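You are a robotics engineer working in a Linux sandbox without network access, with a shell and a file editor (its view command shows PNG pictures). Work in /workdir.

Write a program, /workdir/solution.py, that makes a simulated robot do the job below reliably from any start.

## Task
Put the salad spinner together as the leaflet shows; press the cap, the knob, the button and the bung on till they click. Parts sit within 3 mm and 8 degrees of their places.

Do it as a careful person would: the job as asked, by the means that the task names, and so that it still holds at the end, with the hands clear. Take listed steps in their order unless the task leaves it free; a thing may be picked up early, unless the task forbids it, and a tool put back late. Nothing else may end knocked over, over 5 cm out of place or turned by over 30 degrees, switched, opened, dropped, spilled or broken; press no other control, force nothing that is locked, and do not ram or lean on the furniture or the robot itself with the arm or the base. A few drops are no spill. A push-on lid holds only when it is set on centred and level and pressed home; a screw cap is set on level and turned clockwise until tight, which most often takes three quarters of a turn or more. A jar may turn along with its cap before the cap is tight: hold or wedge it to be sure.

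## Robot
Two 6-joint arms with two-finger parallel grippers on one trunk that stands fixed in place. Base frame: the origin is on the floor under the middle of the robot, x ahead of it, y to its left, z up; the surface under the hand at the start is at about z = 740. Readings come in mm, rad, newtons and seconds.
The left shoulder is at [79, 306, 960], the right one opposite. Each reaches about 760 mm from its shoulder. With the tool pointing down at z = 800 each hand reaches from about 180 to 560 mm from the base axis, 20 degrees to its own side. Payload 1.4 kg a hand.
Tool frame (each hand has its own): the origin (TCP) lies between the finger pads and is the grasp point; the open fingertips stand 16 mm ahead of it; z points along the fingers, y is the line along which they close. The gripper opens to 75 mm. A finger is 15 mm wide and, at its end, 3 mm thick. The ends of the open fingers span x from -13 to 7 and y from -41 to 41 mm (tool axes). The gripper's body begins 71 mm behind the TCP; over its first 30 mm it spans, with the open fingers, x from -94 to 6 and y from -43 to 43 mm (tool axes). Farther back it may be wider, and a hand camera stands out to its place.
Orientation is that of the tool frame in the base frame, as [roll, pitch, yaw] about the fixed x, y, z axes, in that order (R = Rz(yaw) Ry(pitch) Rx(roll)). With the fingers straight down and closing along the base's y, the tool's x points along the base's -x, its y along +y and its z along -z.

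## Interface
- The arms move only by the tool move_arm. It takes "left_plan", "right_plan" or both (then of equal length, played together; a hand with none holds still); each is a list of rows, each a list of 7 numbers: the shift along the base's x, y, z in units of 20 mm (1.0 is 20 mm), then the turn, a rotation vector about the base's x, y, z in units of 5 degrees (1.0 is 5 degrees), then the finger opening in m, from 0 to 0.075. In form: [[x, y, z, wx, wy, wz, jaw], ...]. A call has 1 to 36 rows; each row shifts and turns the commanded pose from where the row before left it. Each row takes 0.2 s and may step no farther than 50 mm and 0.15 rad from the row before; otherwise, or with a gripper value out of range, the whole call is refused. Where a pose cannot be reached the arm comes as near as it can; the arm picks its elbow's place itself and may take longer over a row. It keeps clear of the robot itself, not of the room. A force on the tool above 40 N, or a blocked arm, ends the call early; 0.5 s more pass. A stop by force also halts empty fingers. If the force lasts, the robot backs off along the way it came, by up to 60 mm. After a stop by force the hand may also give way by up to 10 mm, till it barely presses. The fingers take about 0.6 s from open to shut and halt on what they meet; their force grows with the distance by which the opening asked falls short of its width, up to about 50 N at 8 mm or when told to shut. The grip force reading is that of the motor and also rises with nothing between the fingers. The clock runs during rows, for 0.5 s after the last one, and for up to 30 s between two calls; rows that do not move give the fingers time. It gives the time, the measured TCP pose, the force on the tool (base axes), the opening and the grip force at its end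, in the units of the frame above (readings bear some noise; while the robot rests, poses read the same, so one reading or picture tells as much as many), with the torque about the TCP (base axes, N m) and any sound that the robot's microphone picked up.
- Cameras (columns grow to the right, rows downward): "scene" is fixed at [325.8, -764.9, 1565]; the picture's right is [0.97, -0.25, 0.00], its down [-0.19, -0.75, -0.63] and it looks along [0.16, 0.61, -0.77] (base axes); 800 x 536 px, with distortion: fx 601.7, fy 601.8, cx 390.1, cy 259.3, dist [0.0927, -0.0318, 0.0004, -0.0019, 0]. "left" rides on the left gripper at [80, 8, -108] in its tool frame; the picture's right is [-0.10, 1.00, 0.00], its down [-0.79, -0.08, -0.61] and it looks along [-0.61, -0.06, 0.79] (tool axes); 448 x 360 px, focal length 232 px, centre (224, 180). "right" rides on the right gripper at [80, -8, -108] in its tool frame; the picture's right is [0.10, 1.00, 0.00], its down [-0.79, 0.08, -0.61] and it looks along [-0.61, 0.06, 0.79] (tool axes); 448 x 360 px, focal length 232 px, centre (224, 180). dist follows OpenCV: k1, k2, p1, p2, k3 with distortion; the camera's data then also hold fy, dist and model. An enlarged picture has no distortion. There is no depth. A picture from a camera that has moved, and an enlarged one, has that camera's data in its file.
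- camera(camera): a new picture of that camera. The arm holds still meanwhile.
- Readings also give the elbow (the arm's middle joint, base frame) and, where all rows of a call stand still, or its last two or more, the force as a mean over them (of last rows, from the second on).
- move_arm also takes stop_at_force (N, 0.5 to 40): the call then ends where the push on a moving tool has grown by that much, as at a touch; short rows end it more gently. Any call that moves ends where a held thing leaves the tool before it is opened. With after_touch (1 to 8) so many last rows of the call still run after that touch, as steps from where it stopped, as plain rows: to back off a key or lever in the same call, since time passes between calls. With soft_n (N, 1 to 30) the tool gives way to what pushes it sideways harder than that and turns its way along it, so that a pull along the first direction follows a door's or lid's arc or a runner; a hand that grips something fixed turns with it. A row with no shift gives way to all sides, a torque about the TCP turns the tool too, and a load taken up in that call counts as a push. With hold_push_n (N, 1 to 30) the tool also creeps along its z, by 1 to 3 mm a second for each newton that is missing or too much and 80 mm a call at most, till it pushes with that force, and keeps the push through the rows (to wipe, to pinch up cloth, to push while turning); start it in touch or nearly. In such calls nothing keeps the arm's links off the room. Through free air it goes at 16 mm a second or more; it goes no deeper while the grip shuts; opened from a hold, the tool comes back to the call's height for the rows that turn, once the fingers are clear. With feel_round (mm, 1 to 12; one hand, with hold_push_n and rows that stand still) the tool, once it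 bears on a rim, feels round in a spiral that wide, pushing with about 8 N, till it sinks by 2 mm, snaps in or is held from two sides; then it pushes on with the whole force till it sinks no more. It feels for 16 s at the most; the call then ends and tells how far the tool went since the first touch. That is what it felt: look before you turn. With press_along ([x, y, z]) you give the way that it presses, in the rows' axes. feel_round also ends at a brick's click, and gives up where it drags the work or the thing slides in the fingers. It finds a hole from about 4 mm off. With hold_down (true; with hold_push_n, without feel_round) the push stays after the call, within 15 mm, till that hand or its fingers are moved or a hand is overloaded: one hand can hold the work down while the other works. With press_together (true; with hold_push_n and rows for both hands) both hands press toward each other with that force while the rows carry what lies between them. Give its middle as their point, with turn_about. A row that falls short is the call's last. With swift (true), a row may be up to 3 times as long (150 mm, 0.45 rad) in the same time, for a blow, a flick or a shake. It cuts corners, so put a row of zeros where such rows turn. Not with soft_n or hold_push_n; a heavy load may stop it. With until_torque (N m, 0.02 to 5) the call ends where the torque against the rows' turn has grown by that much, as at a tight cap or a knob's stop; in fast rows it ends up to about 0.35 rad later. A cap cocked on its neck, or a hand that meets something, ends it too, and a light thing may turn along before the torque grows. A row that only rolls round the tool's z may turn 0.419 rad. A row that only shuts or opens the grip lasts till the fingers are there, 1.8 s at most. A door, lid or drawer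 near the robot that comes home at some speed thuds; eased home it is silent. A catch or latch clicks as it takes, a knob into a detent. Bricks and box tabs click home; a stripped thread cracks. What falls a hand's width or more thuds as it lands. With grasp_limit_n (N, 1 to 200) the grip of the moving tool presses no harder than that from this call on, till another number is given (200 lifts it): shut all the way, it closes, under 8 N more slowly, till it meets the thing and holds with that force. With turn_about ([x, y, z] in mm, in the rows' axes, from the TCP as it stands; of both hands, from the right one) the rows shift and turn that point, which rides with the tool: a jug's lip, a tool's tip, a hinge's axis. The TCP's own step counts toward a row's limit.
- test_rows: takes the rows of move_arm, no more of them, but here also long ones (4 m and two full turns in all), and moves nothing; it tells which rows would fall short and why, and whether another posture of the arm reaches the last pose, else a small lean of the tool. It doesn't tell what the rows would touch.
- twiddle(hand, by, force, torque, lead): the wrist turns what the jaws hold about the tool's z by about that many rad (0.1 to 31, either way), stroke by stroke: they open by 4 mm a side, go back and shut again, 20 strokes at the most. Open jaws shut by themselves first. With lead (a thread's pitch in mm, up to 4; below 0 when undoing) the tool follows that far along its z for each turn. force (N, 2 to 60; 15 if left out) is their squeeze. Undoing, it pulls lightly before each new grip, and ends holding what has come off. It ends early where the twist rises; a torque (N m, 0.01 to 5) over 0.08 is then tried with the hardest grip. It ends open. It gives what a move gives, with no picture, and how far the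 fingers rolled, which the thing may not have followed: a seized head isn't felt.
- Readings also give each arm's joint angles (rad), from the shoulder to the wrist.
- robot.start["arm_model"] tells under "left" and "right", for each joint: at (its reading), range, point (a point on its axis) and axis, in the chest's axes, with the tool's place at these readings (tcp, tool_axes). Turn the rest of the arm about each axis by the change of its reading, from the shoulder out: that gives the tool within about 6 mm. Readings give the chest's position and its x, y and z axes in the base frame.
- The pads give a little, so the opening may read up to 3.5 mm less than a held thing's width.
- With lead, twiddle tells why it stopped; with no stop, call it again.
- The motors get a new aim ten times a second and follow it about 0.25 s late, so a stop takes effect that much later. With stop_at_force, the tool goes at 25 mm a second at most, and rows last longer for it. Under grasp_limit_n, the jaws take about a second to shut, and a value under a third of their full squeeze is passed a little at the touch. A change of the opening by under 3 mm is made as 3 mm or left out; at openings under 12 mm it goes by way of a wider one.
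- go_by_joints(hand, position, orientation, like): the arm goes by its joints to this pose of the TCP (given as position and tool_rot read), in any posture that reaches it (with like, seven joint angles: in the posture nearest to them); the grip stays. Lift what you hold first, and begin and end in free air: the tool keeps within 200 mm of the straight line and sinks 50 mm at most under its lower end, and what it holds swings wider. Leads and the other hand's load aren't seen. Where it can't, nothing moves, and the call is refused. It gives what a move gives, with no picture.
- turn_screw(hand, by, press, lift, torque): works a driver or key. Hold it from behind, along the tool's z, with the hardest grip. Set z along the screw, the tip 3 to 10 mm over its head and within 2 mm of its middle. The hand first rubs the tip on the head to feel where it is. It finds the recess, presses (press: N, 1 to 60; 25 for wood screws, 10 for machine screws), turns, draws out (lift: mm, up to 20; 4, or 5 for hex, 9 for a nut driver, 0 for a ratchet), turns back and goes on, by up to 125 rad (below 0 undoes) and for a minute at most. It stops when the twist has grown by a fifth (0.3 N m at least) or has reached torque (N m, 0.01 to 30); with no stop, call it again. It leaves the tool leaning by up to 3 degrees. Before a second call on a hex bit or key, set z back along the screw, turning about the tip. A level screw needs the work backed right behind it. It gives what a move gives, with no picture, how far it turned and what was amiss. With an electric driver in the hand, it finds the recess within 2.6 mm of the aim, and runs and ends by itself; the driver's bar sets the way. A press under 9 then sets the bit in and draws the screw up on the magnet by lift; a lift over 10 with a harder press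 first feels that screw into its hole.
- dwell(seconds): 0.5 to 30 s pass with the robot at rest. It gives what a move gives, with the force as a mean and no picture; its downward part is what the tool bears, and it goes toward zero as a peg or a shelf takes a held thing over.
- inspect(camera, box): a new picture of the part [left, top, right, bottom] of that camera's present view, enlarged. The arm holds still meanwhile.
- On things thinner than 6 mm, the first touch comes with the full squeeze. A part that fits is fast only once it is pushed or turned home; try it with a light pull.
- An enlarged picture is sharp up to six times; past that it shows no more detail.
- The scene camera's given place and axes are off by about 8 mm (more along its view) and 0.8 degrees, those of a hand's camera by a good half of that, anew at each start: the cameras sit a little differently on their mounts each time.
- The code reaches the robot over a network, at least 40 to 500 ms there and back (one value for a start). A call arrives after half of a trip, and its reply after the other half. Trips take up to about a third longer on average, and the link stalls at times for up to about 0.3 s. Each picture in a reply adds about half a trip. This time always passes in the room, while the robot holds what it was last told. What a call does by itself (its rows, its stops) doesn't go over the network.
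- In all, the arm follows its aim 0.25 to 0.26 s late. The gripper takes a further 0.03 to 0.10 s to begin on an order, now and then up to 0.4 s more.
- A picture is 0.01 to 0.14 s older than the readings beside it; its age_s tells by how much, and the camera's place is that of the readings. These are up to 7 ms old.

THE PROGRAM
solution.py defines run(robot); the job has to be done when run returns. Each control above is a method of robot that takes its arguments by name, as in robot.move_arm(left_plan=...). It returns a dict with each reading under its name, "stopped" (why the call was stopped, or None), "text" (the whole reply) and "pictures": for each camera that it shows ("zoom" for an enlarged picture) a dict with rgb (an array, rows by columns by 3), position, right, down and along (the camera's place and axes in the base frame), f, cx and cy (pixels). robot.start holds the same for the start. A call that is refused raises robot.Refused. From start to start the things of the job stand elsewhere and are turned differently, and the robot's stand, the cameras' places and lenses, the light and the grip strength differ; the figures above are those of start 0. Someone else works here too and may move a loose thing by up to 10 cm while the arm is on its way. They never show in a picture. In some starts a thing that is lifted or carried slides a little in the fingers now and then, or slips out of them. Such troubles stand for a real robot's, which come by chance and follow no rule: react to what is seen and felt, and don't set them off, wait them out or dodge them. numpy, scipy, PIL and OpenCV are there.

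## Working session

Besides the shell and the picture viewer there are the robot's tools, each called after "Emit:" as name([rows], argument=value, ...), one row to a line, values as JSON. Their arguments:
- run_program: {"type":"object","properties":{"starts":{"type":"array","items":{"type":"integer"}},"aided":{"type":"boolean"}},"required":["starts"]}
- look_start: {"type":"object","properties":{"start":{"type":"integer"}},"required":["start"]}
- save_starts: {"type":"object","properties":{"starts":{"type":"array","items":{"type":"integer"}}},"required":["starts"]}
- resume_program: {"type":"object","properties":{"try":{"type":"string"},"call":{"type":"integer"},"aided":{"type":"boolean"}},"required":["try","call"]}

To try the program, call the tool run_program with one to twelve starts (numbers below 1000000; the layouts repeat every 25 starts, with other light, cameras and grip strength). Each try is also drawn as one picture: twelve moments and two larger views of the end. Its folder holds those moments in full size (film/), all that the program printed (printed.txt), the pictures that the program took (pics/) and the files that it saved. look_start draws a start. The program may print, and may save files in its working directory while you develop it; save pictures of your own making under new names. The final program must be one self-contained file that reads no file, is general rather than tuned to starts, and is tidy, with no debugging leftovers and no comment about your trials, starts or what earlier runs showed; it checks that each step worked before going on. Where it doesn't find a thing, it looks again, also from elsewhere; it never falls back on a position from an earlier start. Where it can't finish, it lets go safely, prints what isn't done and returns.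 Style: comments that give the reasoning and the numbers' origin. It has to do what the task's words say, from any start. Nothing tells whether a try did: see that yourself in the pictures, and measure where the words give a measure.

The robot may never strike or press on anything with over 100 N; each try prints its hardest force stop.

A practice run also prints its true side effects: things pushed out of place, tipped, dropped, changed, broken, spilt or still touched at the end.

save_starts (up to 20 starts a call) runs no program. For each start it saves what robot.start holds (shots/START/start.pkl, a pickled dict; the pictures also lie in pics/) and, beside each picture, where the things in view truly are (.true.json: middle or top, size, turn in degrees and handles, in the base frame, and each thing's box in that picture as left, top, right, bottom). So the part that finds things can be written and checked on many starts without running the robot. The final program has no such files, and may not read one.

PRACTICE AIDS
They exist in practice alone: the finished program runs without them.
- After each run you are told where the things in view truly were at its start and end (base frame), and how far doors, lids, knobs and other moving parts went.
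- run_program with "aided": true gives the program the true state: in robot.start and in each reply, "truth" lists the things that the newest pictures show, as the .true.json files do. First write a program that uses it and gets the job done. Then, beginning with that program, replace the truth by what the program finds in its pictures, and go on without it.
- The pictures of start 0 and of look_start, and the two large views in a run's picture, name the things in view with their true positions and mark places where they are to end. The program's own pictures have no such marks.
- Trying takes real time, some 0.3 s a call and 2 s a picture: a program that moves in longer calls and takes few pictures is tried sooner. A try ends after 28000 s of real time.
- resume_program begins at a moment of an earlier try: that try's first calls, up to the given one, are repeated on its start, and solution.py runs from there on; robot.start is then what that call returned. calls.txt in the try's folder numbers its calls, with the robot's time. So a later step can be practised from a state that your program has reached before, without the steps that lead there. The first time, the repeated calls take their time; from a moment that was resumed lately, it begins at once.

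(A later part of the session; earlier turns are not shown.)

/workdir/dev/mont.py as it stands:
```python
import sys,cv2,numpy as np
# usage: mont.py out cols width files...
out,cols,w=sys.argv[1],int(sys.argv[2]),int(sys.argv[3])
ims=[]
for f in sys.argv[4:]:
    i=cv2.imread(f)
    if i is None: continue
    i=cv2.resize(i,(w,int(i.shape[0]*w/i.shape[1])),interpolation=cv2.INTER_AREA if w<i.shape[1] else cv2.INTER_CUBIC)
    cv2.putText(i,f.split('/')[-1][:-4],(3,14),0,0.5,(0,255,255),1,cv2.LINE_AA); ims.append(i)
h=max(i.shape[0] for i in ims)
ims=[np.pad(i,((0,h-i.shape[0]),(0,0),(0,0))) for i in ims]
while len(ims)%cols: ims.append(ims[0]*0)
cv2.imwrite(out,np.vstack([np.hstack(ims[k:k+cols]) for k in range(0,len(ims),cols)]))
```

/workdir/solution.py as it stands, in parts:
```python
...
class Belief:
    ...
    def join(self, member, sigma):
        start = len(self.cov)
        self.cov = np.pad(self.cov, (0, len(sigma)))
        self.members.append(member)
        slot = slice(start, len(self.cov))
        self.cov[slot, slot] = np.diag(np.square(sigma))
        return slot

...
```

```bash
cd /workdir; sed -n '2100,2160p;2455,2522p;2621,2684p' solution.py
python3 - <<'E'
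import glob,os,re
for s in (209,214):
    d=f'runs/048_start{s}'
    t={}
    for l in open(d+'/calls.txt'):
        p=l.split(); t[int(p[0])]=float(p[1])
    z=[(int(os.path.basename(f)[:-9]),f) for f in glob.glob(d+'/pics/*_zoom.png')]
    z.sort()
    print(s,' '.join(f"{n}@{t.get(n,t.get(n-1,0)):.0f}" for n,f in z))
E
```

```text
def take(bench, part, carry):
    """Picks the part up with the carry's grip, looking again as the hand comes nearer."""
    arm, grip = carry.arm, carry.grip
    bench.park(bench.other(arm))
    # Opened only a little, fingertips that come too deep land on a gear or flange, not beside it.
    goal, gaps, obstacles = part.pose @ carry.take, (LEAST_GAP, 6.5, 9), bench.obstacles()
    jaw = grip.width + 2 * min(gaps[:2] if part.kind in ("planet", "bung") else gaps, key=lambda gap: (
        obstacles.crowding(goal, grip.width + 2 * gap, (0, 15)) - 0.2 * gap))
    over = max(put(part.pose, part.shape.cloud)[:, 2].max() + 30 - goal[2, 3], 25)
    over = min(np.linspace(over, 25, 4), key=lambda height: obstacles.crowding(goal, jaw, [height]) - 0.05 * height)
    bench.travel(arm, arm.truly(lifted(arm, goal, over)), jaw)
    bench.take_bearings(bench.shoot(arm.camera), [part])
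    if not bench.look_at([arm.camera, bench.scene], [part], part.middle, part.shape.size + 14):
        part.lose()
        raise Trouble(f"the {part.name} is not where it was")
    goal = part.pose @ carry.take
    room = bench.obstacles([part]).gaps(goal, hand_pieces(round(jaw))) - LEAST_ROOM
    if not np.isfinite(strain(arm, goal)) or room.min() < -2:
        raise Trouble(f"the {part.name} lies otherwise than it seemed, and needs another grip")
    free = bench.glide(arm, raised(goal, 11))
    if free and not bench.look_at([arm.camera], [part], part.middle, part.shape.size + 8):
        part.lose()
        raise Trouble(f"the {part.name} is not between the fingers")
    goal = part.pose @ carry.take
    if not (free and bench.glide(arm, raised(goal, 4), 6) and bench.glide(arm, goal, 4, within=1.0, tries=8)):
        bench.lift(arm, over)
        part.loosen()
        raise Trouble(f"the hand has met something on its way to the {part.name}")
    # The fingers centre the part between them; along them it stays where it was seen.
    held = inverse(carry.take)
    centre = put(inverse(arm.pose) @ part.pose @ carry.take, PAD) - PAD
    held[[0, 2], 3] += centre[[0, 2]]
    bench.set_jaw(arm, 0)
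    if abs(arm.width - grip.width + 1) > 3 or arm.width < 0.8:  # the pads give by a mm or so
        bench.set_jaw(arm, max(grip.width, arm.width) + 2 * LEAST_GAP)
        bench.lift(arm, over)
        part.loosen()
        raise Trouble(f"the fingers did not get the {part.name}")
    part.reset(held, spread((1.2, 0.4, 1.2), (1.5, 3, 1.5)), arm)
    arm.load = part
    bench.lift(arm, carry.source.rise - 3, 8)
    check_load(bench, arm)
    if (put(part.local @ carry.take, PAD) - PAD)[2] > 5:
        raise Trouble(f"the {part.name} has slid to the fingertips")


def check_load(bench, arm):
    """Measures how the part sits in the fingers; on the way it may have slid."""
    part = arm.load
    part.loosen(0.7)
    view = bench.shoot(arm.camera, part.middle, part.shape.size + 14)
    if not bench.measure(view, part):
        part.loosen(2.5)
        if not bench.measure(view, part) + len(bench.look_at([bench.scene], [part], part.middle, part.shape.size + 25)):
            raise Trouble(f"the {part.name} is not to be seen in the fingers")


def put_by(bench, arm, goal):
    """Sets the held part down on the table or a board, in this pose."""
        try:
            self.press_home()
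        finally:
            part.attach(self.seat.guide)
        bench.lift(arm, 25)
        bench.set_jaw(arm, 40)

    def check(self, drop):
        """Sees where the part has come to rest, having been let go so far above its seat."""
        seat, part = self.seat, self.part
        spin = about(2, yaw_of(inverse(seat.pose) @ part.pose))
        seat.guide.loosen(0.4)
        part.known = True
        # It sits on its seat, or has stuck on the way down, or hangs askew.
        for height, aside, up, slant in (0, 0.4, 1.5, 0.7), (drop / 2, 1.5, 3 + drop / 3, 4), (drop, 3, 4, 15):
            part.reset(raised(seat.offset, height) @ spin, spread((aside, aside, up), (slant, slant, 3)), seat.guide)
            seen = part in self.look()
            if seen and seat.taken or seat.pressed:  # what has clicked is home, even if it is hidden
                play = part.local[:3, 3] * (1, 1, 0) * part.shape.large  # the small parts have next to none
                home = pose(play) @ seat.offset @ about(2, yaw_of(part.local))
                part.reset(home, spread(0.35, (0.5, 0.5, 1)), seat.guide)
                return
            self.call_helper()
        if not seen:
            part.lose()
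        raise Trouble(f"the {part.name} has not come to rest in its place")

    def run(self):
        """Brings the part to its seat, lets go of it and checks it; raises Trouble if it is not there."""
        bench, seat, arm, carry = self.bench, self.seat, self.arm, self.carry
        try:
            self.approach()
            for stage in filter(None, (seat.upper, seat)):
                self.seat = stage
                self.enter()
            if not seat.clicks:
                self.lower()
            elif arm.pose[2, 2] < -np.cos(FLAT):
                self.press_home()
            else:  # it is only set on, to be pressed from above
                self.ease(self.push(2.5, 7, 5))
        except Trouble:
            self.seat = seat
            if not self.clicked:  # a pull on a part that has clicked would lift the lid
                if arm.load and self.height < seat.rise and seat.misfit()[0] < 15:
                    self.steer(seat.rise)
                if arm.load or seat.misfit()[0] > 6:
                    raise
        # It has been let go on its guide, or has slipped out right over it.
        drop, arm.load = max(self.height, 0), None
        self.part.attach(seat.guide)
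        bench.set_jaw(arm, carry.grip.width + 2 * LEAST_GAP - 1)
        with contextlib.suppress(Trouble):
            bench.lift(arm, max(seat.rise - drop + 5, 15))
        seat.pressed |= seat.clicks and self.clicked
        for _ in range(3):
            if seat.clicks and not seat.pressed:
                with contextlib.suppress(Trouble):
                    self.press_on_top()
        self.check(drop)
        seat.done = seat.pressed or not seat.clicks


# ======================================================================================
# The job
# ======================================================================================


def mount(bench, seat):
    """Gets one part onto its seat. A go that only shoves it or puts it by for a better grip is no failure."""
    part, failures, failed, examined = seat.part, 0, [], False
    for _ in range(16):
        carry = None
        try:
            if not search(bench, [part]):
                failures += 2
                raise Trouble(f"the {part.name} is nowhere to be seen")
            if not (examined or part.shape.large) and (failures or tilt_of(part.pose) > 3 * DEG):
                examine(bench, part)
            examined = True
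            carry, target = plan_for(bench, seat, failed)
            if not carry:
                if part.shape.large:
                    raise Trouble(f"no grip takes the {part.name} to its place")
                shove(bench, part)
                examined = False
                continue
            take(bench, part, carry)
            if carry.target is not target:
                put_by(bench, carry.arm, carry.target.pose @ carry.leave @ inverse(carry.take))
                continue
            Fitting(bench, seat, carry).run()
            return
        except (Trouble, ValueError) as trouble:  # the latter comes of a degenerate view or plan
            print(f"Fitting the {part.name}: {trouble}.")
            free_hands(bench, carry)
            failures, failed, examined = failures + 1, failed + [carry] * bool(carry), False
            if failures > 6:
                break
    raise Trouble(f"the {part.name} could not be fitted")


def assemble(bench, seats):
    """Fits the parts in order, and last looks at all that shows from outside."""
    lid = next(seat for seat in seats if seat.part.kind == "lid")
    for seat in seats:
        mount(bench, seat)
        if lid.done:
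            with contextlib.suppress(Trouble):  # there is another chance after the next part
                level_lid(bench, lid)
    outer = [seat for seat in seats if seat.clicks or seat.part.kind == "wheel"]
    seen = review(bench, [seat.part for seat in outer])
    for seat in outer:
        seat.done &= seat.part in seen and seat.taken
    lid.done = False
    level_lid(bench, lid)
    lid.done = True


def withdraw(bench):
    """Leaves the hands empty and clear of the work."""
    for arm in bench.arms:
        if arm.load:  # it has found no resting place, so it is lowered till it touches what lies below
            with contextlib.suppress(Trouble):
                bench.drive(arm, [raised(arm.read, TABLE_Z - arm.load.middle[2])], 12, stop_at_force=15)
            arm.load = None
            bench.set_jaw(arm, 75)
    for arm in bench.arms:
        with contextlib.suppress(Trouble):
            bench.park(arm)


209 7@11 8@11 9@12 10@13 11@13 16@19 21@22 34@42 40@47 52@65 53@68 54@69 55@75 56@75 58@77 59@80 60@80 61@81 67@87 73@92 99@122 116@143 124@151 128@156 139@168 144@172 145@172 147@175 159@186 160@189 165@201 167@203 168@203 178@215 182@219 183@221 192@228 208@240 212@246 219@249 220@249 223@252 224@253 236@263 237@264 242@273 243@273 245@275 246@276 249@280 250@281 260@291 261@291 265@297 266@298 273@300 274@301 276@303 282@310 287@316 289@319 290@321 293@322 294@322 299@331 300@333 301@336 303@336 304@338 305@340 325@368 326@369 327@372 333@386 338@391 339@393 340@394 341@395 345@397 346@398 348@399 357@416 361@420 362@422 363@424 364@424 369@429 370@436 372@445 379@448 383@460 384@460 385@461 390@470 391@472 395@477 399@480 403@485 404@485 405@485 406@487 414@502 415@502 417@503 424@511 425@512 429@514 433@519 437@523 438@525 439@525 440@525 445@536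 446@536 448@537 453@543 457@550 459@551 460@551 466@560 467@560 469@562 470@562 481@574 482@575 487@585 488@585 490@586 496@609 500@611 502@613 503@614 509@620 510@627 512@628 513@629 524@645 525@645 529@647 533@649 534@650 535@651 536@652 544@659 545@661 547@667 553@674 557@680 559@681 560@687 566@690 567@690 572@697 573@697 574@697 576@699 577@699 578@699 588@710 589@711 590@713 597@720 598@724 600@730 605@735 609@739 611@741 612@741 614@746 615@746 620@748 621@751 622@751 624@752 625@758 626@758 643@772 644@772 645@772 651@786 652@786 654@787 660@793 664@799 665@799 666@799 668@801 669@801 671@803 672@803 677@811 678@811 679@811 681@813 682@813 683@813 693@825 694@826 695@827 702@834 703@834 705@841 710@846 714@851 715@852 716@852 718@856 719@856 721@857 722@858 727@864 728@865 729@866 731@869 732@870 733@872 752@905 753@905 754@907 760@918 764@919 765@920 766@920 767@920 771@927 772@928 774@928 786@940 790@944 796@950 802@958 803@959 805@962 810@969 815@974 816@974 817@976 819@979 820@980 826@996 827@1002 829@1002 830@1002 843@1014 844@1014 864@1039 865@1039 876@1049 877@1049 883@1064 884@1064 886@1065 892@1072 896@1077 897@1077 898@1078 900@1079 901@1079 909@1091 910@1092 915@1096 916@1098 917@1099 919@1101 920@1102 921@1103 930@1112 931@1114 932@1116 938@1124 939@1124 941@1124 947@1128 952@1133 953@1134 954@1135 956@1138 957@1138 964@1153 965@1153 967@1154 968@1154 985@1175 986@1177 990@1181 991@1183 996@1186 997@1187 998@1189 1000@1191 1001@1192 1002@1193 1014@1202 1015@1203 1016@1206 1022@1207 1023@1208 1025@1213 1030@0 1034@0 1035@0 1036@0 1038@0 1039@0 1046@0 1047@0 1049@0 1050@0 1060@0 1061@0 1065@0 1066@0 1071@0 1072@0 1077@0 1078@0 1079@0 1080@0
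214 7@11 8@11 9@12 10@13 11@13 16@19 21@23 34@43 40@49 52@67 53@69 54@70 55@72 56@78 58@78 59@79 60@81 62@84 63@84 69@91 70@92 76@99 100@130 101@132 117@150 125@161 129@164 145@181 149@183 150@184 152@186 165@208 166@208 169@212 170@213 172@214 173@215 181@231 182@231 190@235 214@252 215@252 219@256 220@257 222@260 223@261 226@264 227@264 237@280 238@281 240@284 241@284 244@290 245@290 256@302 257@302 264@305 265@306 267@308 272@315 276@320 279@324 280@324 284@335 285@338 290@340 291@342 292@343 294@346 295@347 296@348 312@365 313@366 315@368 321@374 322@376 324@378 331@386 335@389 337@390 338@390 344@399 345@400 347@400 348@401 356@415 357@415 364@428 365@429 370@434 371@436 374@440 375@441 379@443 380@446 381@448 382@450 383@451 384@451 391@457 395@461 396@463 397@464 398@466 402@473 403@474 406@480 411@486 415@501 417@502 418@502 423@508 424@509 427@512 428@513 439@530 440@530 447@537 451@541 452@542 453@544 454@545 458@549 459@550 461@561 469@567 473@573 475@574 476@575 481@582 482@583 485@585 486@585 501@602 502@602 507@609 508@610 510@612 515@617 519@625 521@626 522@627 527@631 528@637 530@637 531@638 546@652 547@654 551@660 552@660 554@663 559@672 564@682 566@684 567@684 571@690 572@690 577@696 578@696 579@698 581@698 582@700 583@701 603@721 604@721 605@721 611@734 612@734 614@736 619@741 624@748 625@749 626@749 628@751 629@751 631@753 632@753 637@760 638@760 639@760 641@761 642@763 643@763 652@772 653@773 654@774 661@781 662@781 664@789 670@797 674@801 675@802 676@803 678@806 679@806 681@808 682@808 688@816 689@816 690@817 692@823 693@824 694@824 710@843 711@846 712@846 718@853 722@857 723@858 724@859 725@860 729@864 730@865 732@866 740@872 744@874 745@876 746@878 748@880 749@881 753@883 754@884 759@894 760@896 761@897 763@900 764@901 765@902 783@934 784@935 785@936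 787@938 788@939 789@942 790@942 791@942 792@943 794@944 795@944 796@944 804@958 805@959 806@966 809@967 810@967 811@967 824@982 825@982 826@982 832@994 833@995 835@999 840@1004 844@1011 845@1011 846@1012 848@1014 849@1015 857@1025 858@1025 863@1032 864@1034 865@1036 867@1040 868@1040 869@1040 879@1052 880@1053 881@1056 887@1065 892@1071 893@1072 894@1075 895@1075 899@1082 900@1082 902@1083 907@1088 911@1092 912@1093 913@1094 915@1097 916@1098 923@1106 924@1106 929@1111 930@1111 931@1111 934@1115 935@1115 936@1117 951@1132 952@1133 953@1134 956@1136 957@1136 958@1139 959@1140 960@1141 961@1142 963@1145 964@1146 965@1147 980@1166 981@1167 982@1168 986@1168 987@1170 988@1174 990@1174 991@1174 992@1175 993@1175 994@1176 995@1176 997@1183 998@1183 999@1183 1012@1201 1013@1201 1014@1202 1023@1214 1024@1214 1025@1215 1033@1225 1034@1225 1035@1226 1036@1226 1040@1231 1042@1235 1043@1237 1044@1239 1048@1242 1049@1242 1050@1242 1051@1244 1052@1245 1053@1246 1057@1250 1058@1251 1059@1252 1060@1254 1061@1254 1062@1254 1068@1263 1072@1267 1073@1269 1074@1271 1075@1271 1079@1276 1080@1277 1082@1278 1088@1287 1092@1292 1093@1293 1094@1294 1096@1294 1097@1296 1105@1305 1106@1306 1108@1309 1109@1309 1120@1319 1121@1321 1125@1326 1126@1326 1128@1327 1134@1333 1138@0 1140@0 1142@0 1143@0 1151@0 1152@0 1154@0 1155@0 1169@0 1170@0 1176@0 1177@0 1182@0 1183@0 1188@0 1189@0 1190@0 1191@0
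```

```bash
cd /workdir; f(){ d=$1; shift; for n in "$@"; do printf "%s/pics/%03d_zoom.png " $d $n; done; }
python3 dev/mont.py tmp/m1.png 6 250 $(f runs/048_start214 374 379 380 381 382 383 384 395 439 447 458 459 507 508 551 552 554 559 652 653 654 1120 1121 1125)
python3 dev/mont.py tmp/m2.png 6 250 $(f runs/048_start209 325 326 327 333 338 339 340 341 345 346 348 357 361 362 363 364 369 370 372 379 383 384 385 390 391 395 399 403 404 405)
python3 dev/mont.py tmp/m3.png 6 250 $(f runs/048_start214 911 912 913 915 923 924 929 930 931 934 935 936 951 952 953 956 957 958 959 960 961 963 964 965 980 981 982 986 987 988 990 991 992 993 994 995)
```

```text
(no output)
```

View /workdir/tmp/m1.png

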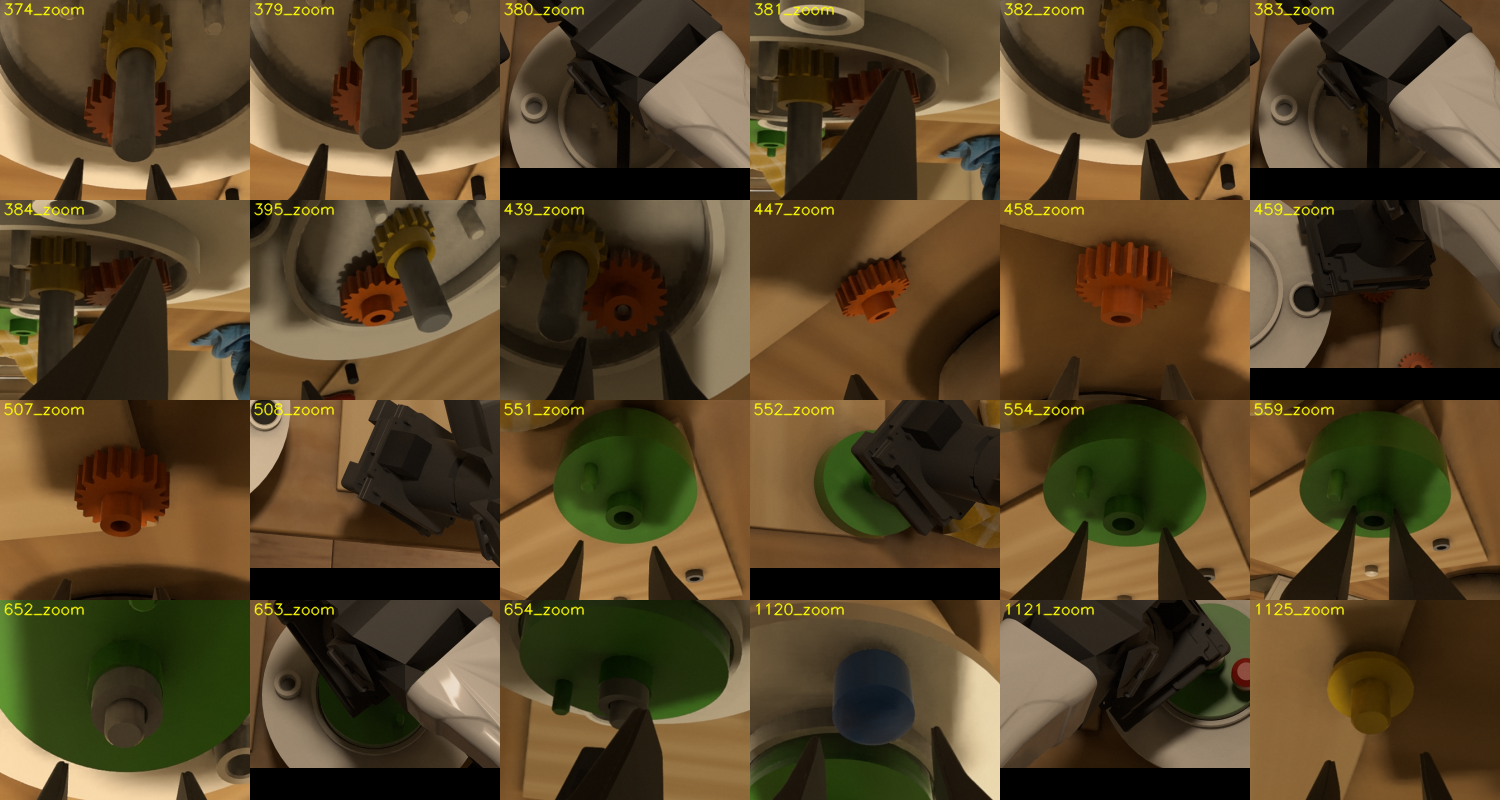

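View /workdir/tmp/m2.png

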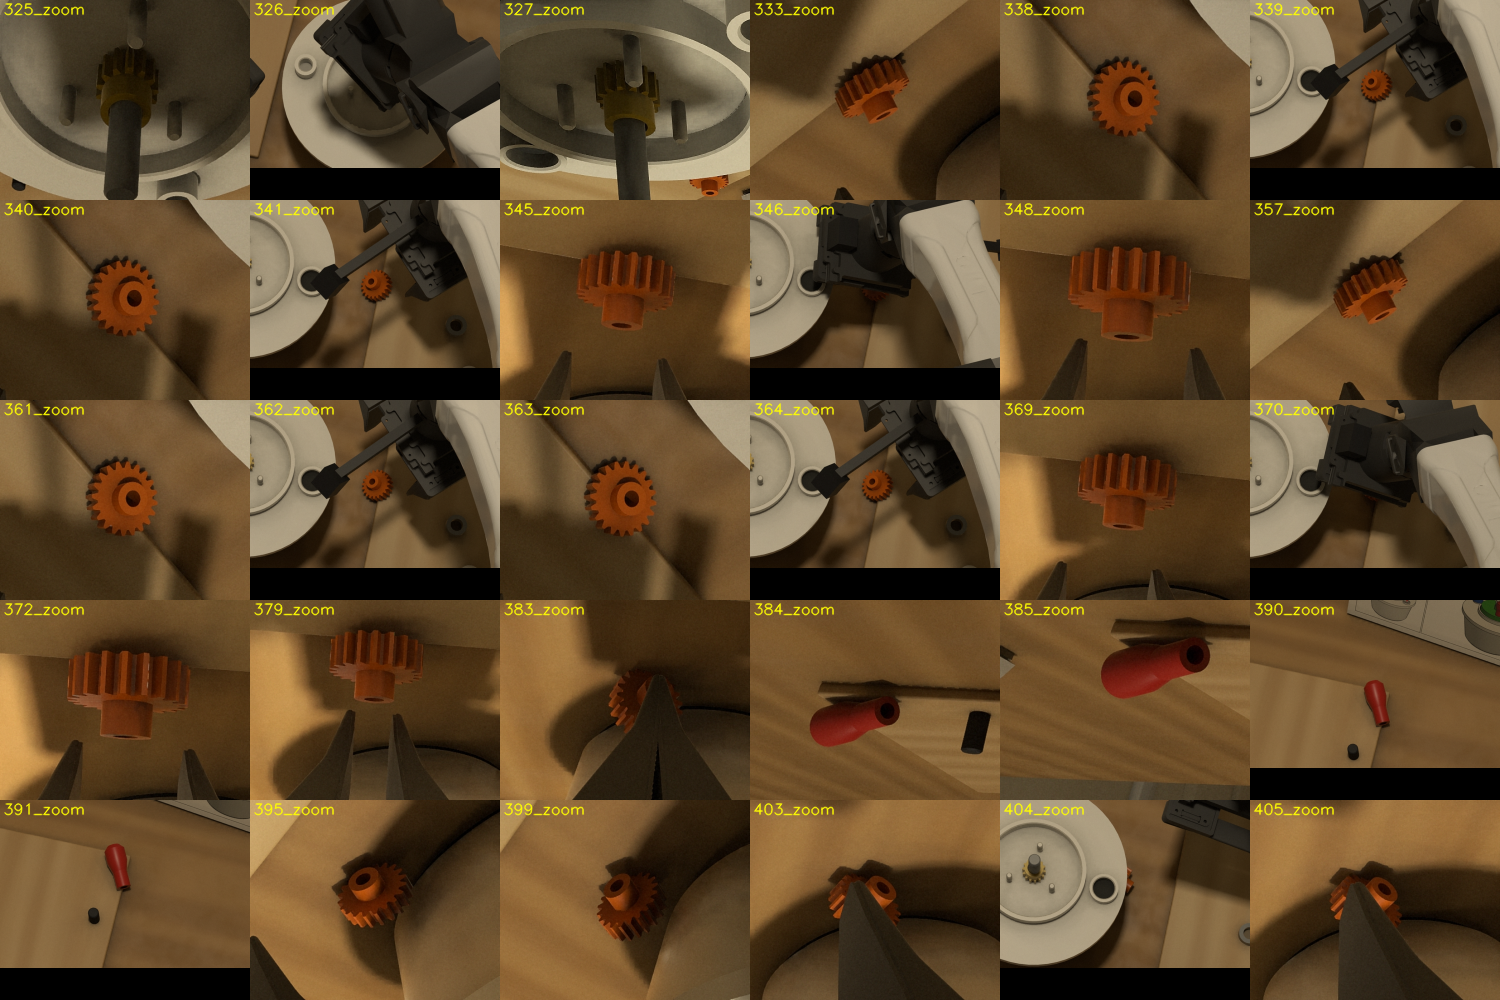

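View /workdir/tmp/m3.png

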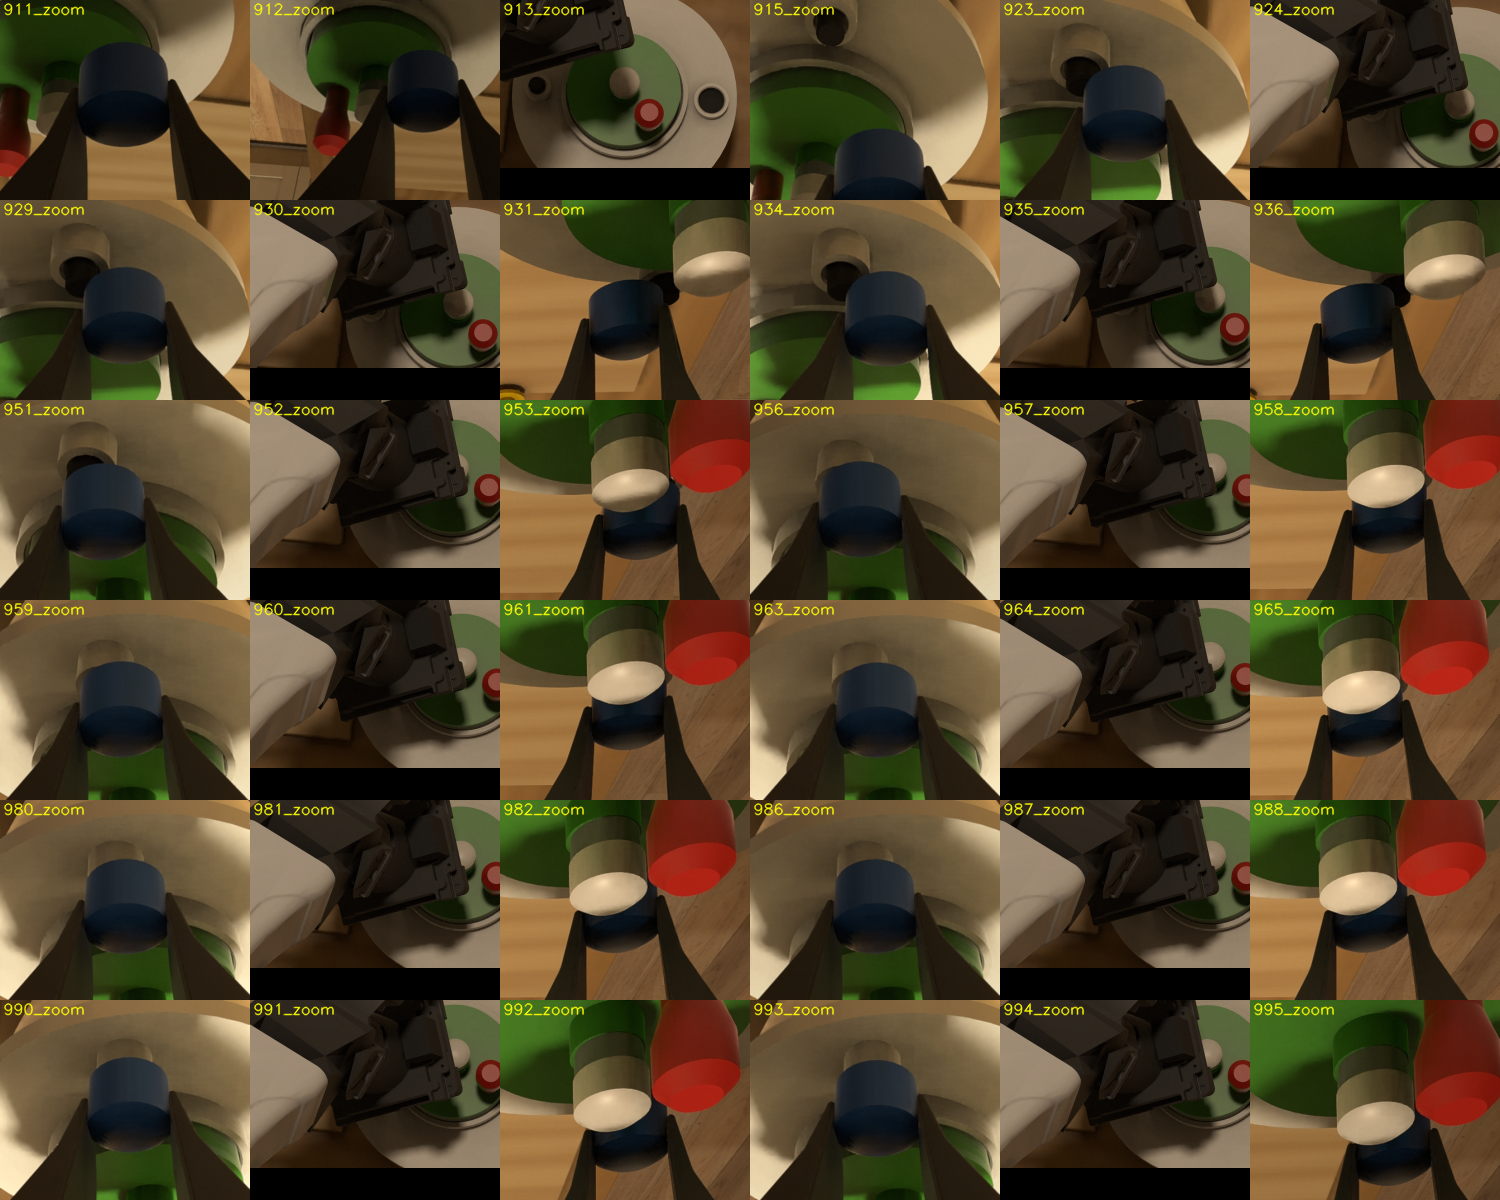

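```bash
cd /workdir; f(){ d=$1; shift; for n in "$@"; do printf "%s/pics/%03d_zoom.png " $d $n; done; }
python3 dev/mont.py tmp/m3.png 6 250 $(f runs/048_start214 997 998 999 1012 1013 1014 1023 1024 1025 1033 1034 1035 1036 1040 1042 1043 1044 1048 1049 1050 1051 1052 1053 1057 1058 1059 1060 1061 1062 1068 1072 1073 1074 1075 1079 1080)
python3 - <<'E'
import glob,os,json,cv2,numpy as np
# the last picture of each try with much orange and white in it: the gear train before the wheel covers it
out=[]
for d in sorted(glob.glob('runs/047_start20*'))+sorted(glob.glob('runs/048_*')):
    best=[]
    for f in sorted(glob.glob(d+'/pics/*_zoom.png'),key=lambda f:int(os.path.basename(f)[:-9])):
        i=cv2.imread(f); h=cv2.cvtColor(cv2.GaussianBlur(i,(5,5),0),cv2.COLOR_BGR2HSV)
        o=((h[...,0]<11)&(h[...,0]>2)&(h[...,1]>190)).mean(); w=(h[...,1]<120).mean()
        if o>0.03 and w>0.2: best.append((f,o))
    c=best[-5:]
    print(d,[(os.path.basename(f),round(o,2)) for f,o in c])
    c=sorted(c,key=lambda x:-x[1])[:3]
    for f,o in c:
        i=cv2.imread(f); i=cv2.resize(i,(250,200),interpolation=cv2.INTER_AREA); i=np.clip(i*1.5,0,255).astype('uint8')
        cv2.putText(i,d[-3:]+' '+os.path.basename(f)[:-9],(3,14),0,0.5,(0,255,255),1,cv2.LINE_AA); out.append(i)
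    out+= [np.zeros((200,250,3),'uint8')]*(3-len(c))
cv2.imwrite('tmp/m4.png',np.vstack([np.hstack(out[k:k+6]) for k in range(0,len(out),6)]))
E
```

```text
runs/047_start202 [('675_zoom.png', np.float64(0.07)), ('791_zoom.png', np.float64(0.08)), ('795_zoom.png', np.float64(0.09)), ('811_zoom.png', np.float64(0.09)), ('890_zoom.png', np.float64(0.04))]
runs/047_start204 [('807_zoom.png', np.float64(0.09)), ('811_zoom.png', np.float64(0.1)), ('823_zoom.png', np.float64(0.11)), ('901_zoom.png', np.float64(0.05)), ('947_zoom.png', np.float64(0.04))]
runs/047_start205 [('889_zoom.png', np.float64(0.05)), ('901_zoom.png', np.float64(0.05)), ('1002_zoom.png', np.float64(0.07)), ('1005_zoom.png', np.float64(0.06)), ('1025_zoom.png', np.float64(0.06))]
runs/047_start206 [('734_zoom.png', np.float64(0.04)), ('882_zoom.png', np.float64(0.09)), ('916_zoom.png', np.float64(0.24)), ('923_zoom.png', np.float64(0.22)), ('932_zoom.png', np.float64(0.04))]
runs/047_start208 [('880_zoom.png', np.float64(0.09)), ('903_zoom.png', np.float64(0.04)), ('932_zoom.png', np.float64(0.21)), ('940_zoom.png', np.float64(0.18)), ('950_zoom.png', np.float64(0.04))]
runs/048_start209 [('1046_zoom.png', np.float64(0.04)), ('1049_zoom.png', np.float64(0.05)), ('1060_zoom.png', np.float64(0.05)), ('1065_zoom.png', np.float64(0.04)), ('1071_zoom.png', np.float64(0.04))]
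runs/048_start210 [('995_zoom.png', np.float64(0.04)), ('1014_zoom.png', np.float64(0.03)), ('1022_zoom.png', np.float64(0.03)), ('1032_zoom.png', np.float64(0.03)), ('1040_zoom.png', np.float64(0.04))]
runs/048_start212 [('741_zoom.png', np.float64(0.07)), ('759_zoom.png', np.float64(0.04)), ('832_zoom.png', np.float64(0.03)), ('895_zoom.png', np.float64(0.04)), ('943_zoom.png', np.float64(0.03))]
runs/048_start213 [('780_zoom.png', np.float64(0.06)), ('800_zoom.png', np.float64(0.04)), ('856_zoom.png', np.float64(0.03)), ('876_zoom.png', np.float64(0.09)), ('924_zoom.png', np.float64(0.03))]
runs/048_start214 [('1154_zoom.png', np.float64(0.21)), ('1169_zoom.png', np.float64(0.22)), ('1176_zoom.png', np.float64(0.22)), ('1182_zoom.png', np.float64(0.19)), ('1189_zoom.png', np.float64(0.04))]
```

View /workdir/tmp/m3.png

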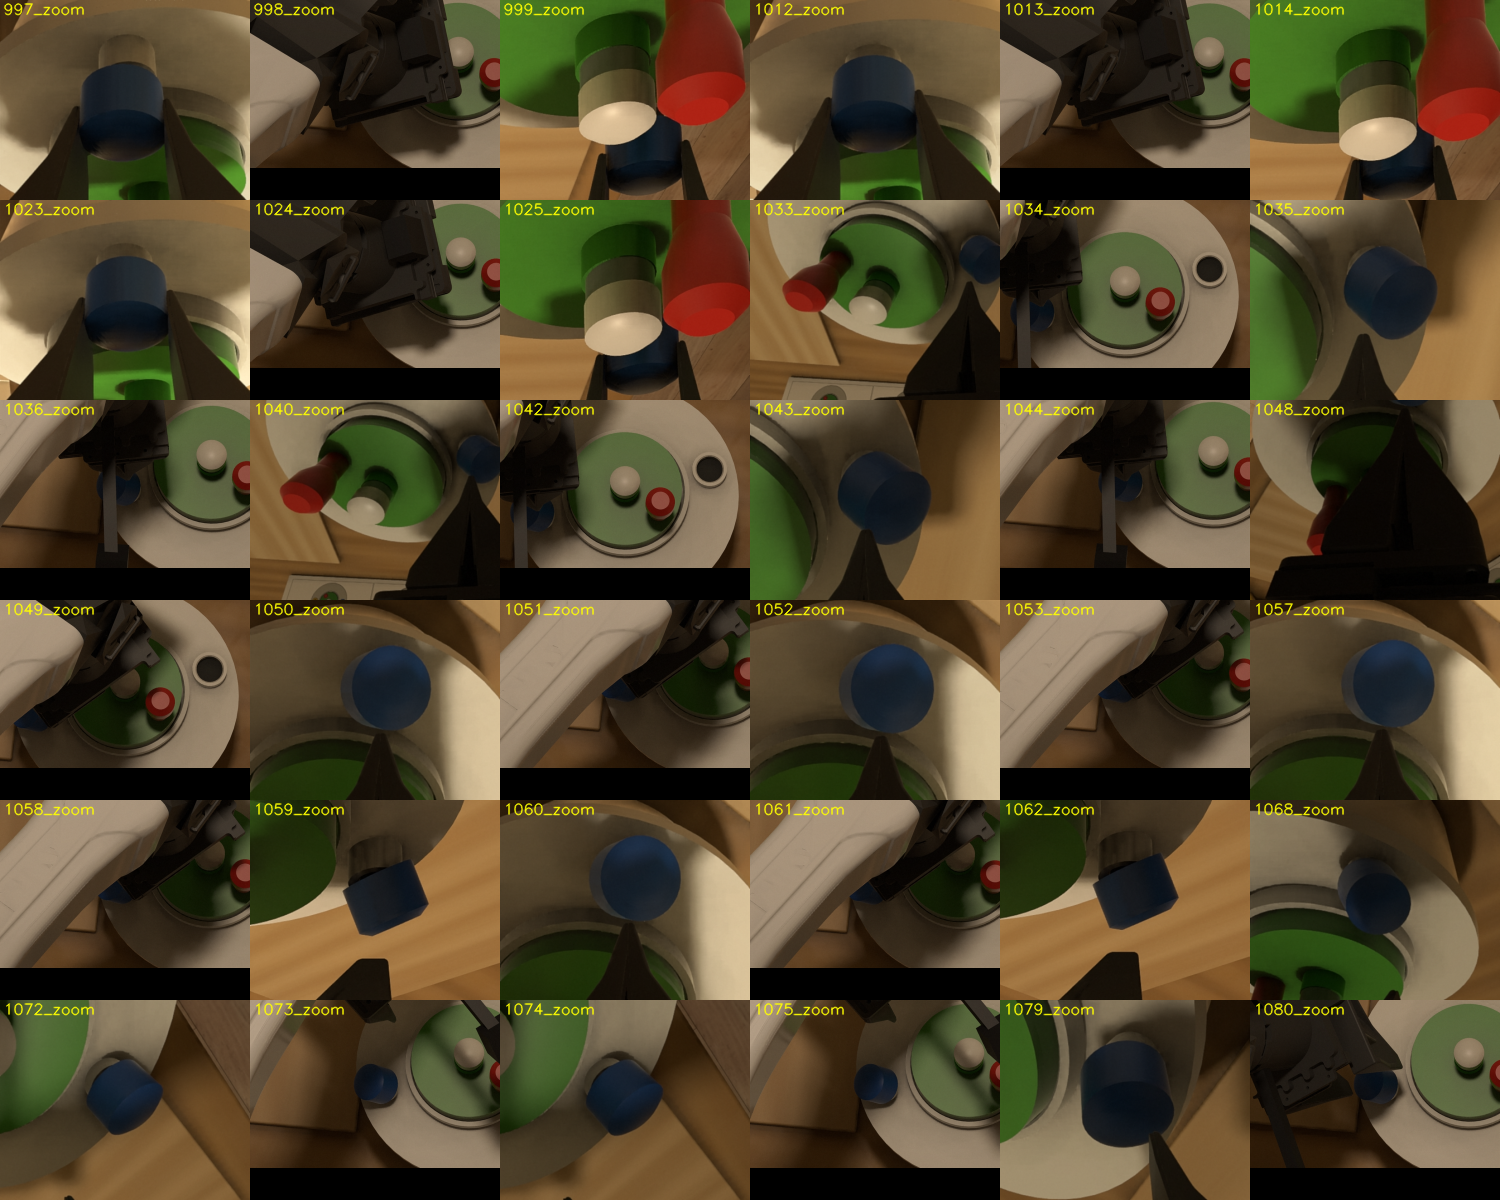

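View /workdir/tmp/m4.png

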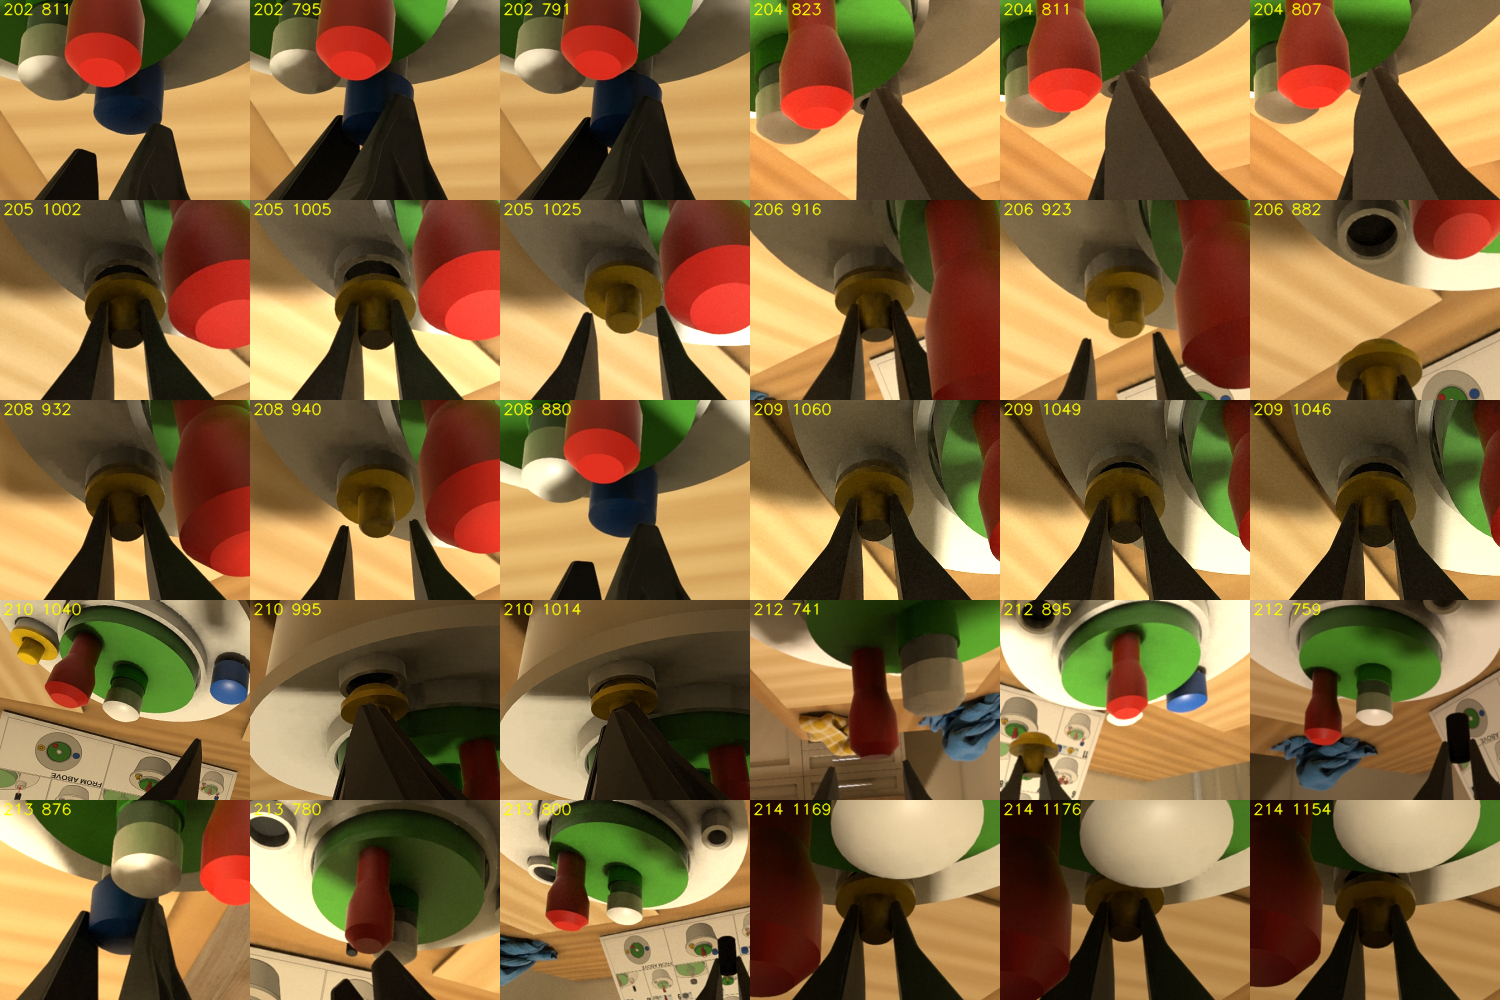

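```bash
cd /workdir; python3 - <<'E'
import glob,os,json,cv2,numpy as np
out=[]
for d in sorted(glob.glob('runs/047_start20*'))+sorted(glob.glob('runs/048_*')):
    rows=[]
    for f in sorted(glob.glob(d+'/pics/*_zoom.png'),key=lambda f:int(os.path.basename(f)[:-9])):
        i=cv2.imread(f); h=cv2.cvtColor(cv2.GaussianBlur(i,(5,5),0),cv2.COLOR_BGR2HSV)
        g=((h[...,0]>33)&(h[...,0]<80)&(h[...,1]>120)&(h[...,2]>20)).mean()
        o=((h[...,0]<13)&(h[...,0]>2)&(h[...,1]>170)).mean(); w=(h[...,1]<130).mean()
        rows.append((int(os.path.basename(f)[:-9]),f,g,o,w))
    first=next(n for n,f,g,o,w in rows if n>380 and g>0.2)
    c=[r for r in rows if first-12<r[0]<first+45 and r[3]>0.02 and r[4]>0.15]
    c=sorted(c,key=lambda r:-r[3])[:3]
    for n,f,g,o,w in c:
        i=cv2.imread(f); i=cv2.resize(i,(250,200),interpolation=cv2.INTER_AREA); i=np.clip(i*1.5,0,255).astype('uint8')
        cv2.putText(i,d[-3:]+' '+str(n),(3,14),0,0.5,(0,255,255),1,cv2.LINE_AA); out.append(i)
    out+= [np.zeros((200,250,3),'uint8')]*(3-len(c))
cv2.imwrite('tmp/m4.png',np.vstack([np.hstack(out[k:k+6]) for k in range(0,len(out),6)]))
E
```

```text
(no output)
```

View /workdir/tmp/m4.png

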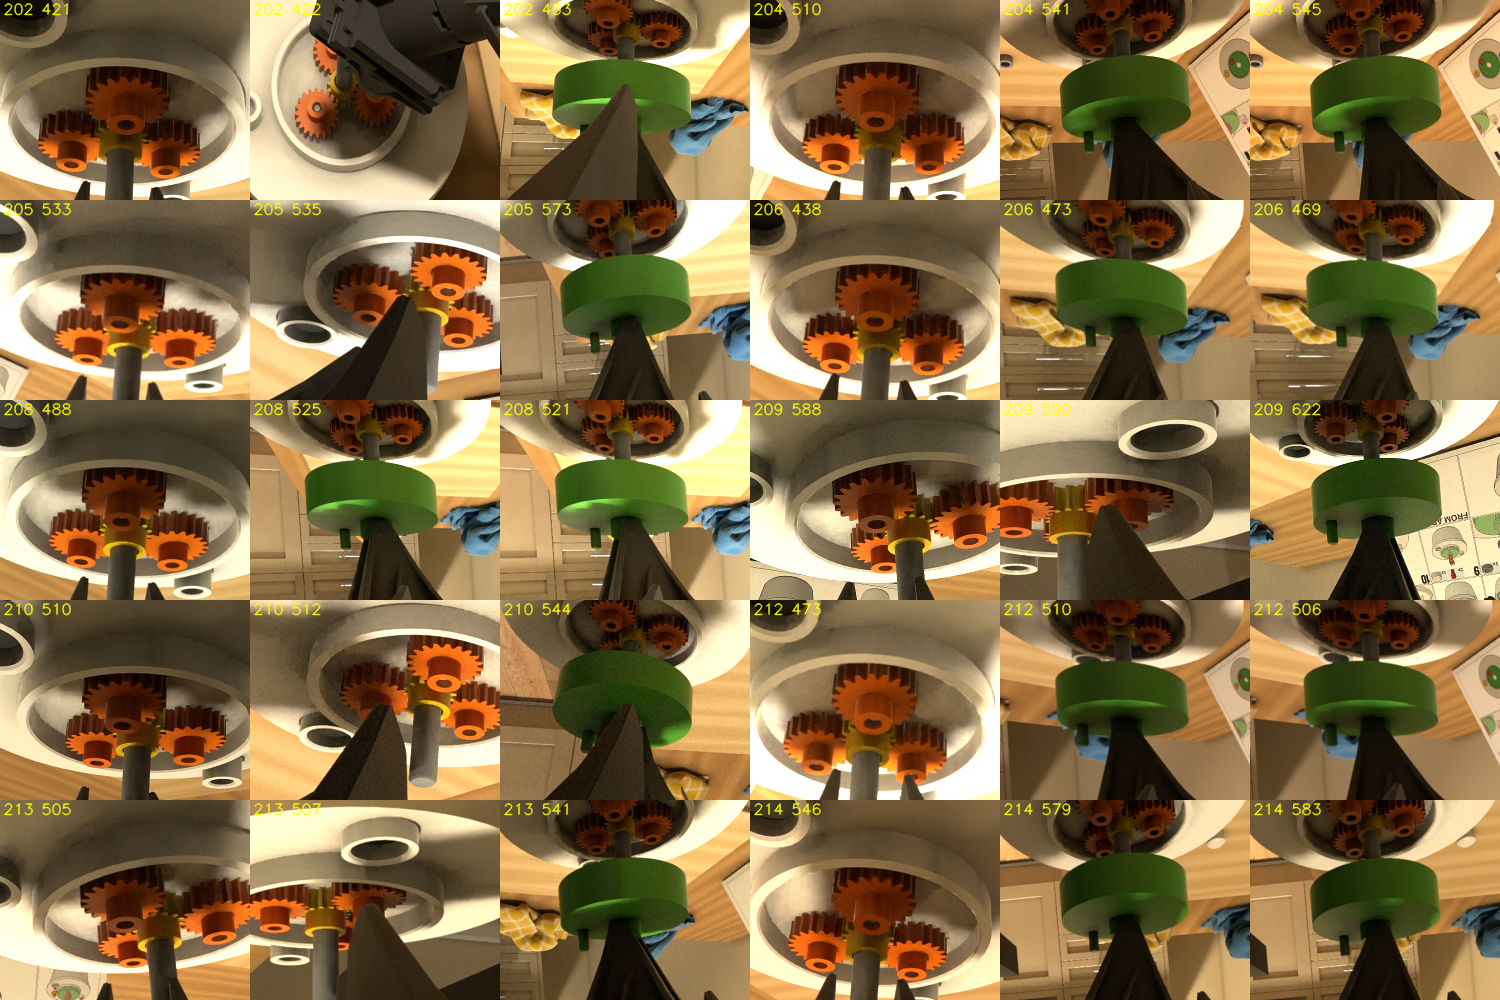

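```bash
cd /workdir; cmp solution.py runs/048_start214/solution.py && cmp solution.py runs/047_start202/solution.py && echo "same file as tried"; grep -n -E "open\(|imread|imwrite|pickle|truth|np\.load|DEV" solution.py; grep -n "^import\|^from" solution.py; python3 -m py_compile solution.py && echo compiles
```

```text
same file as tried
539:    The truth differs from the readings by an offset in each joint, a sag that grows with
19:import contextlib
20:import functools
21:import itertools
22:import re
24:import cv2
25:import numpy as np
26:from scipy.spatial import ConvexHull, cKDTree
27:from scipy.spatial.distance import cdist
28:from scipy.spatial.transform import Rotation
compiles
```

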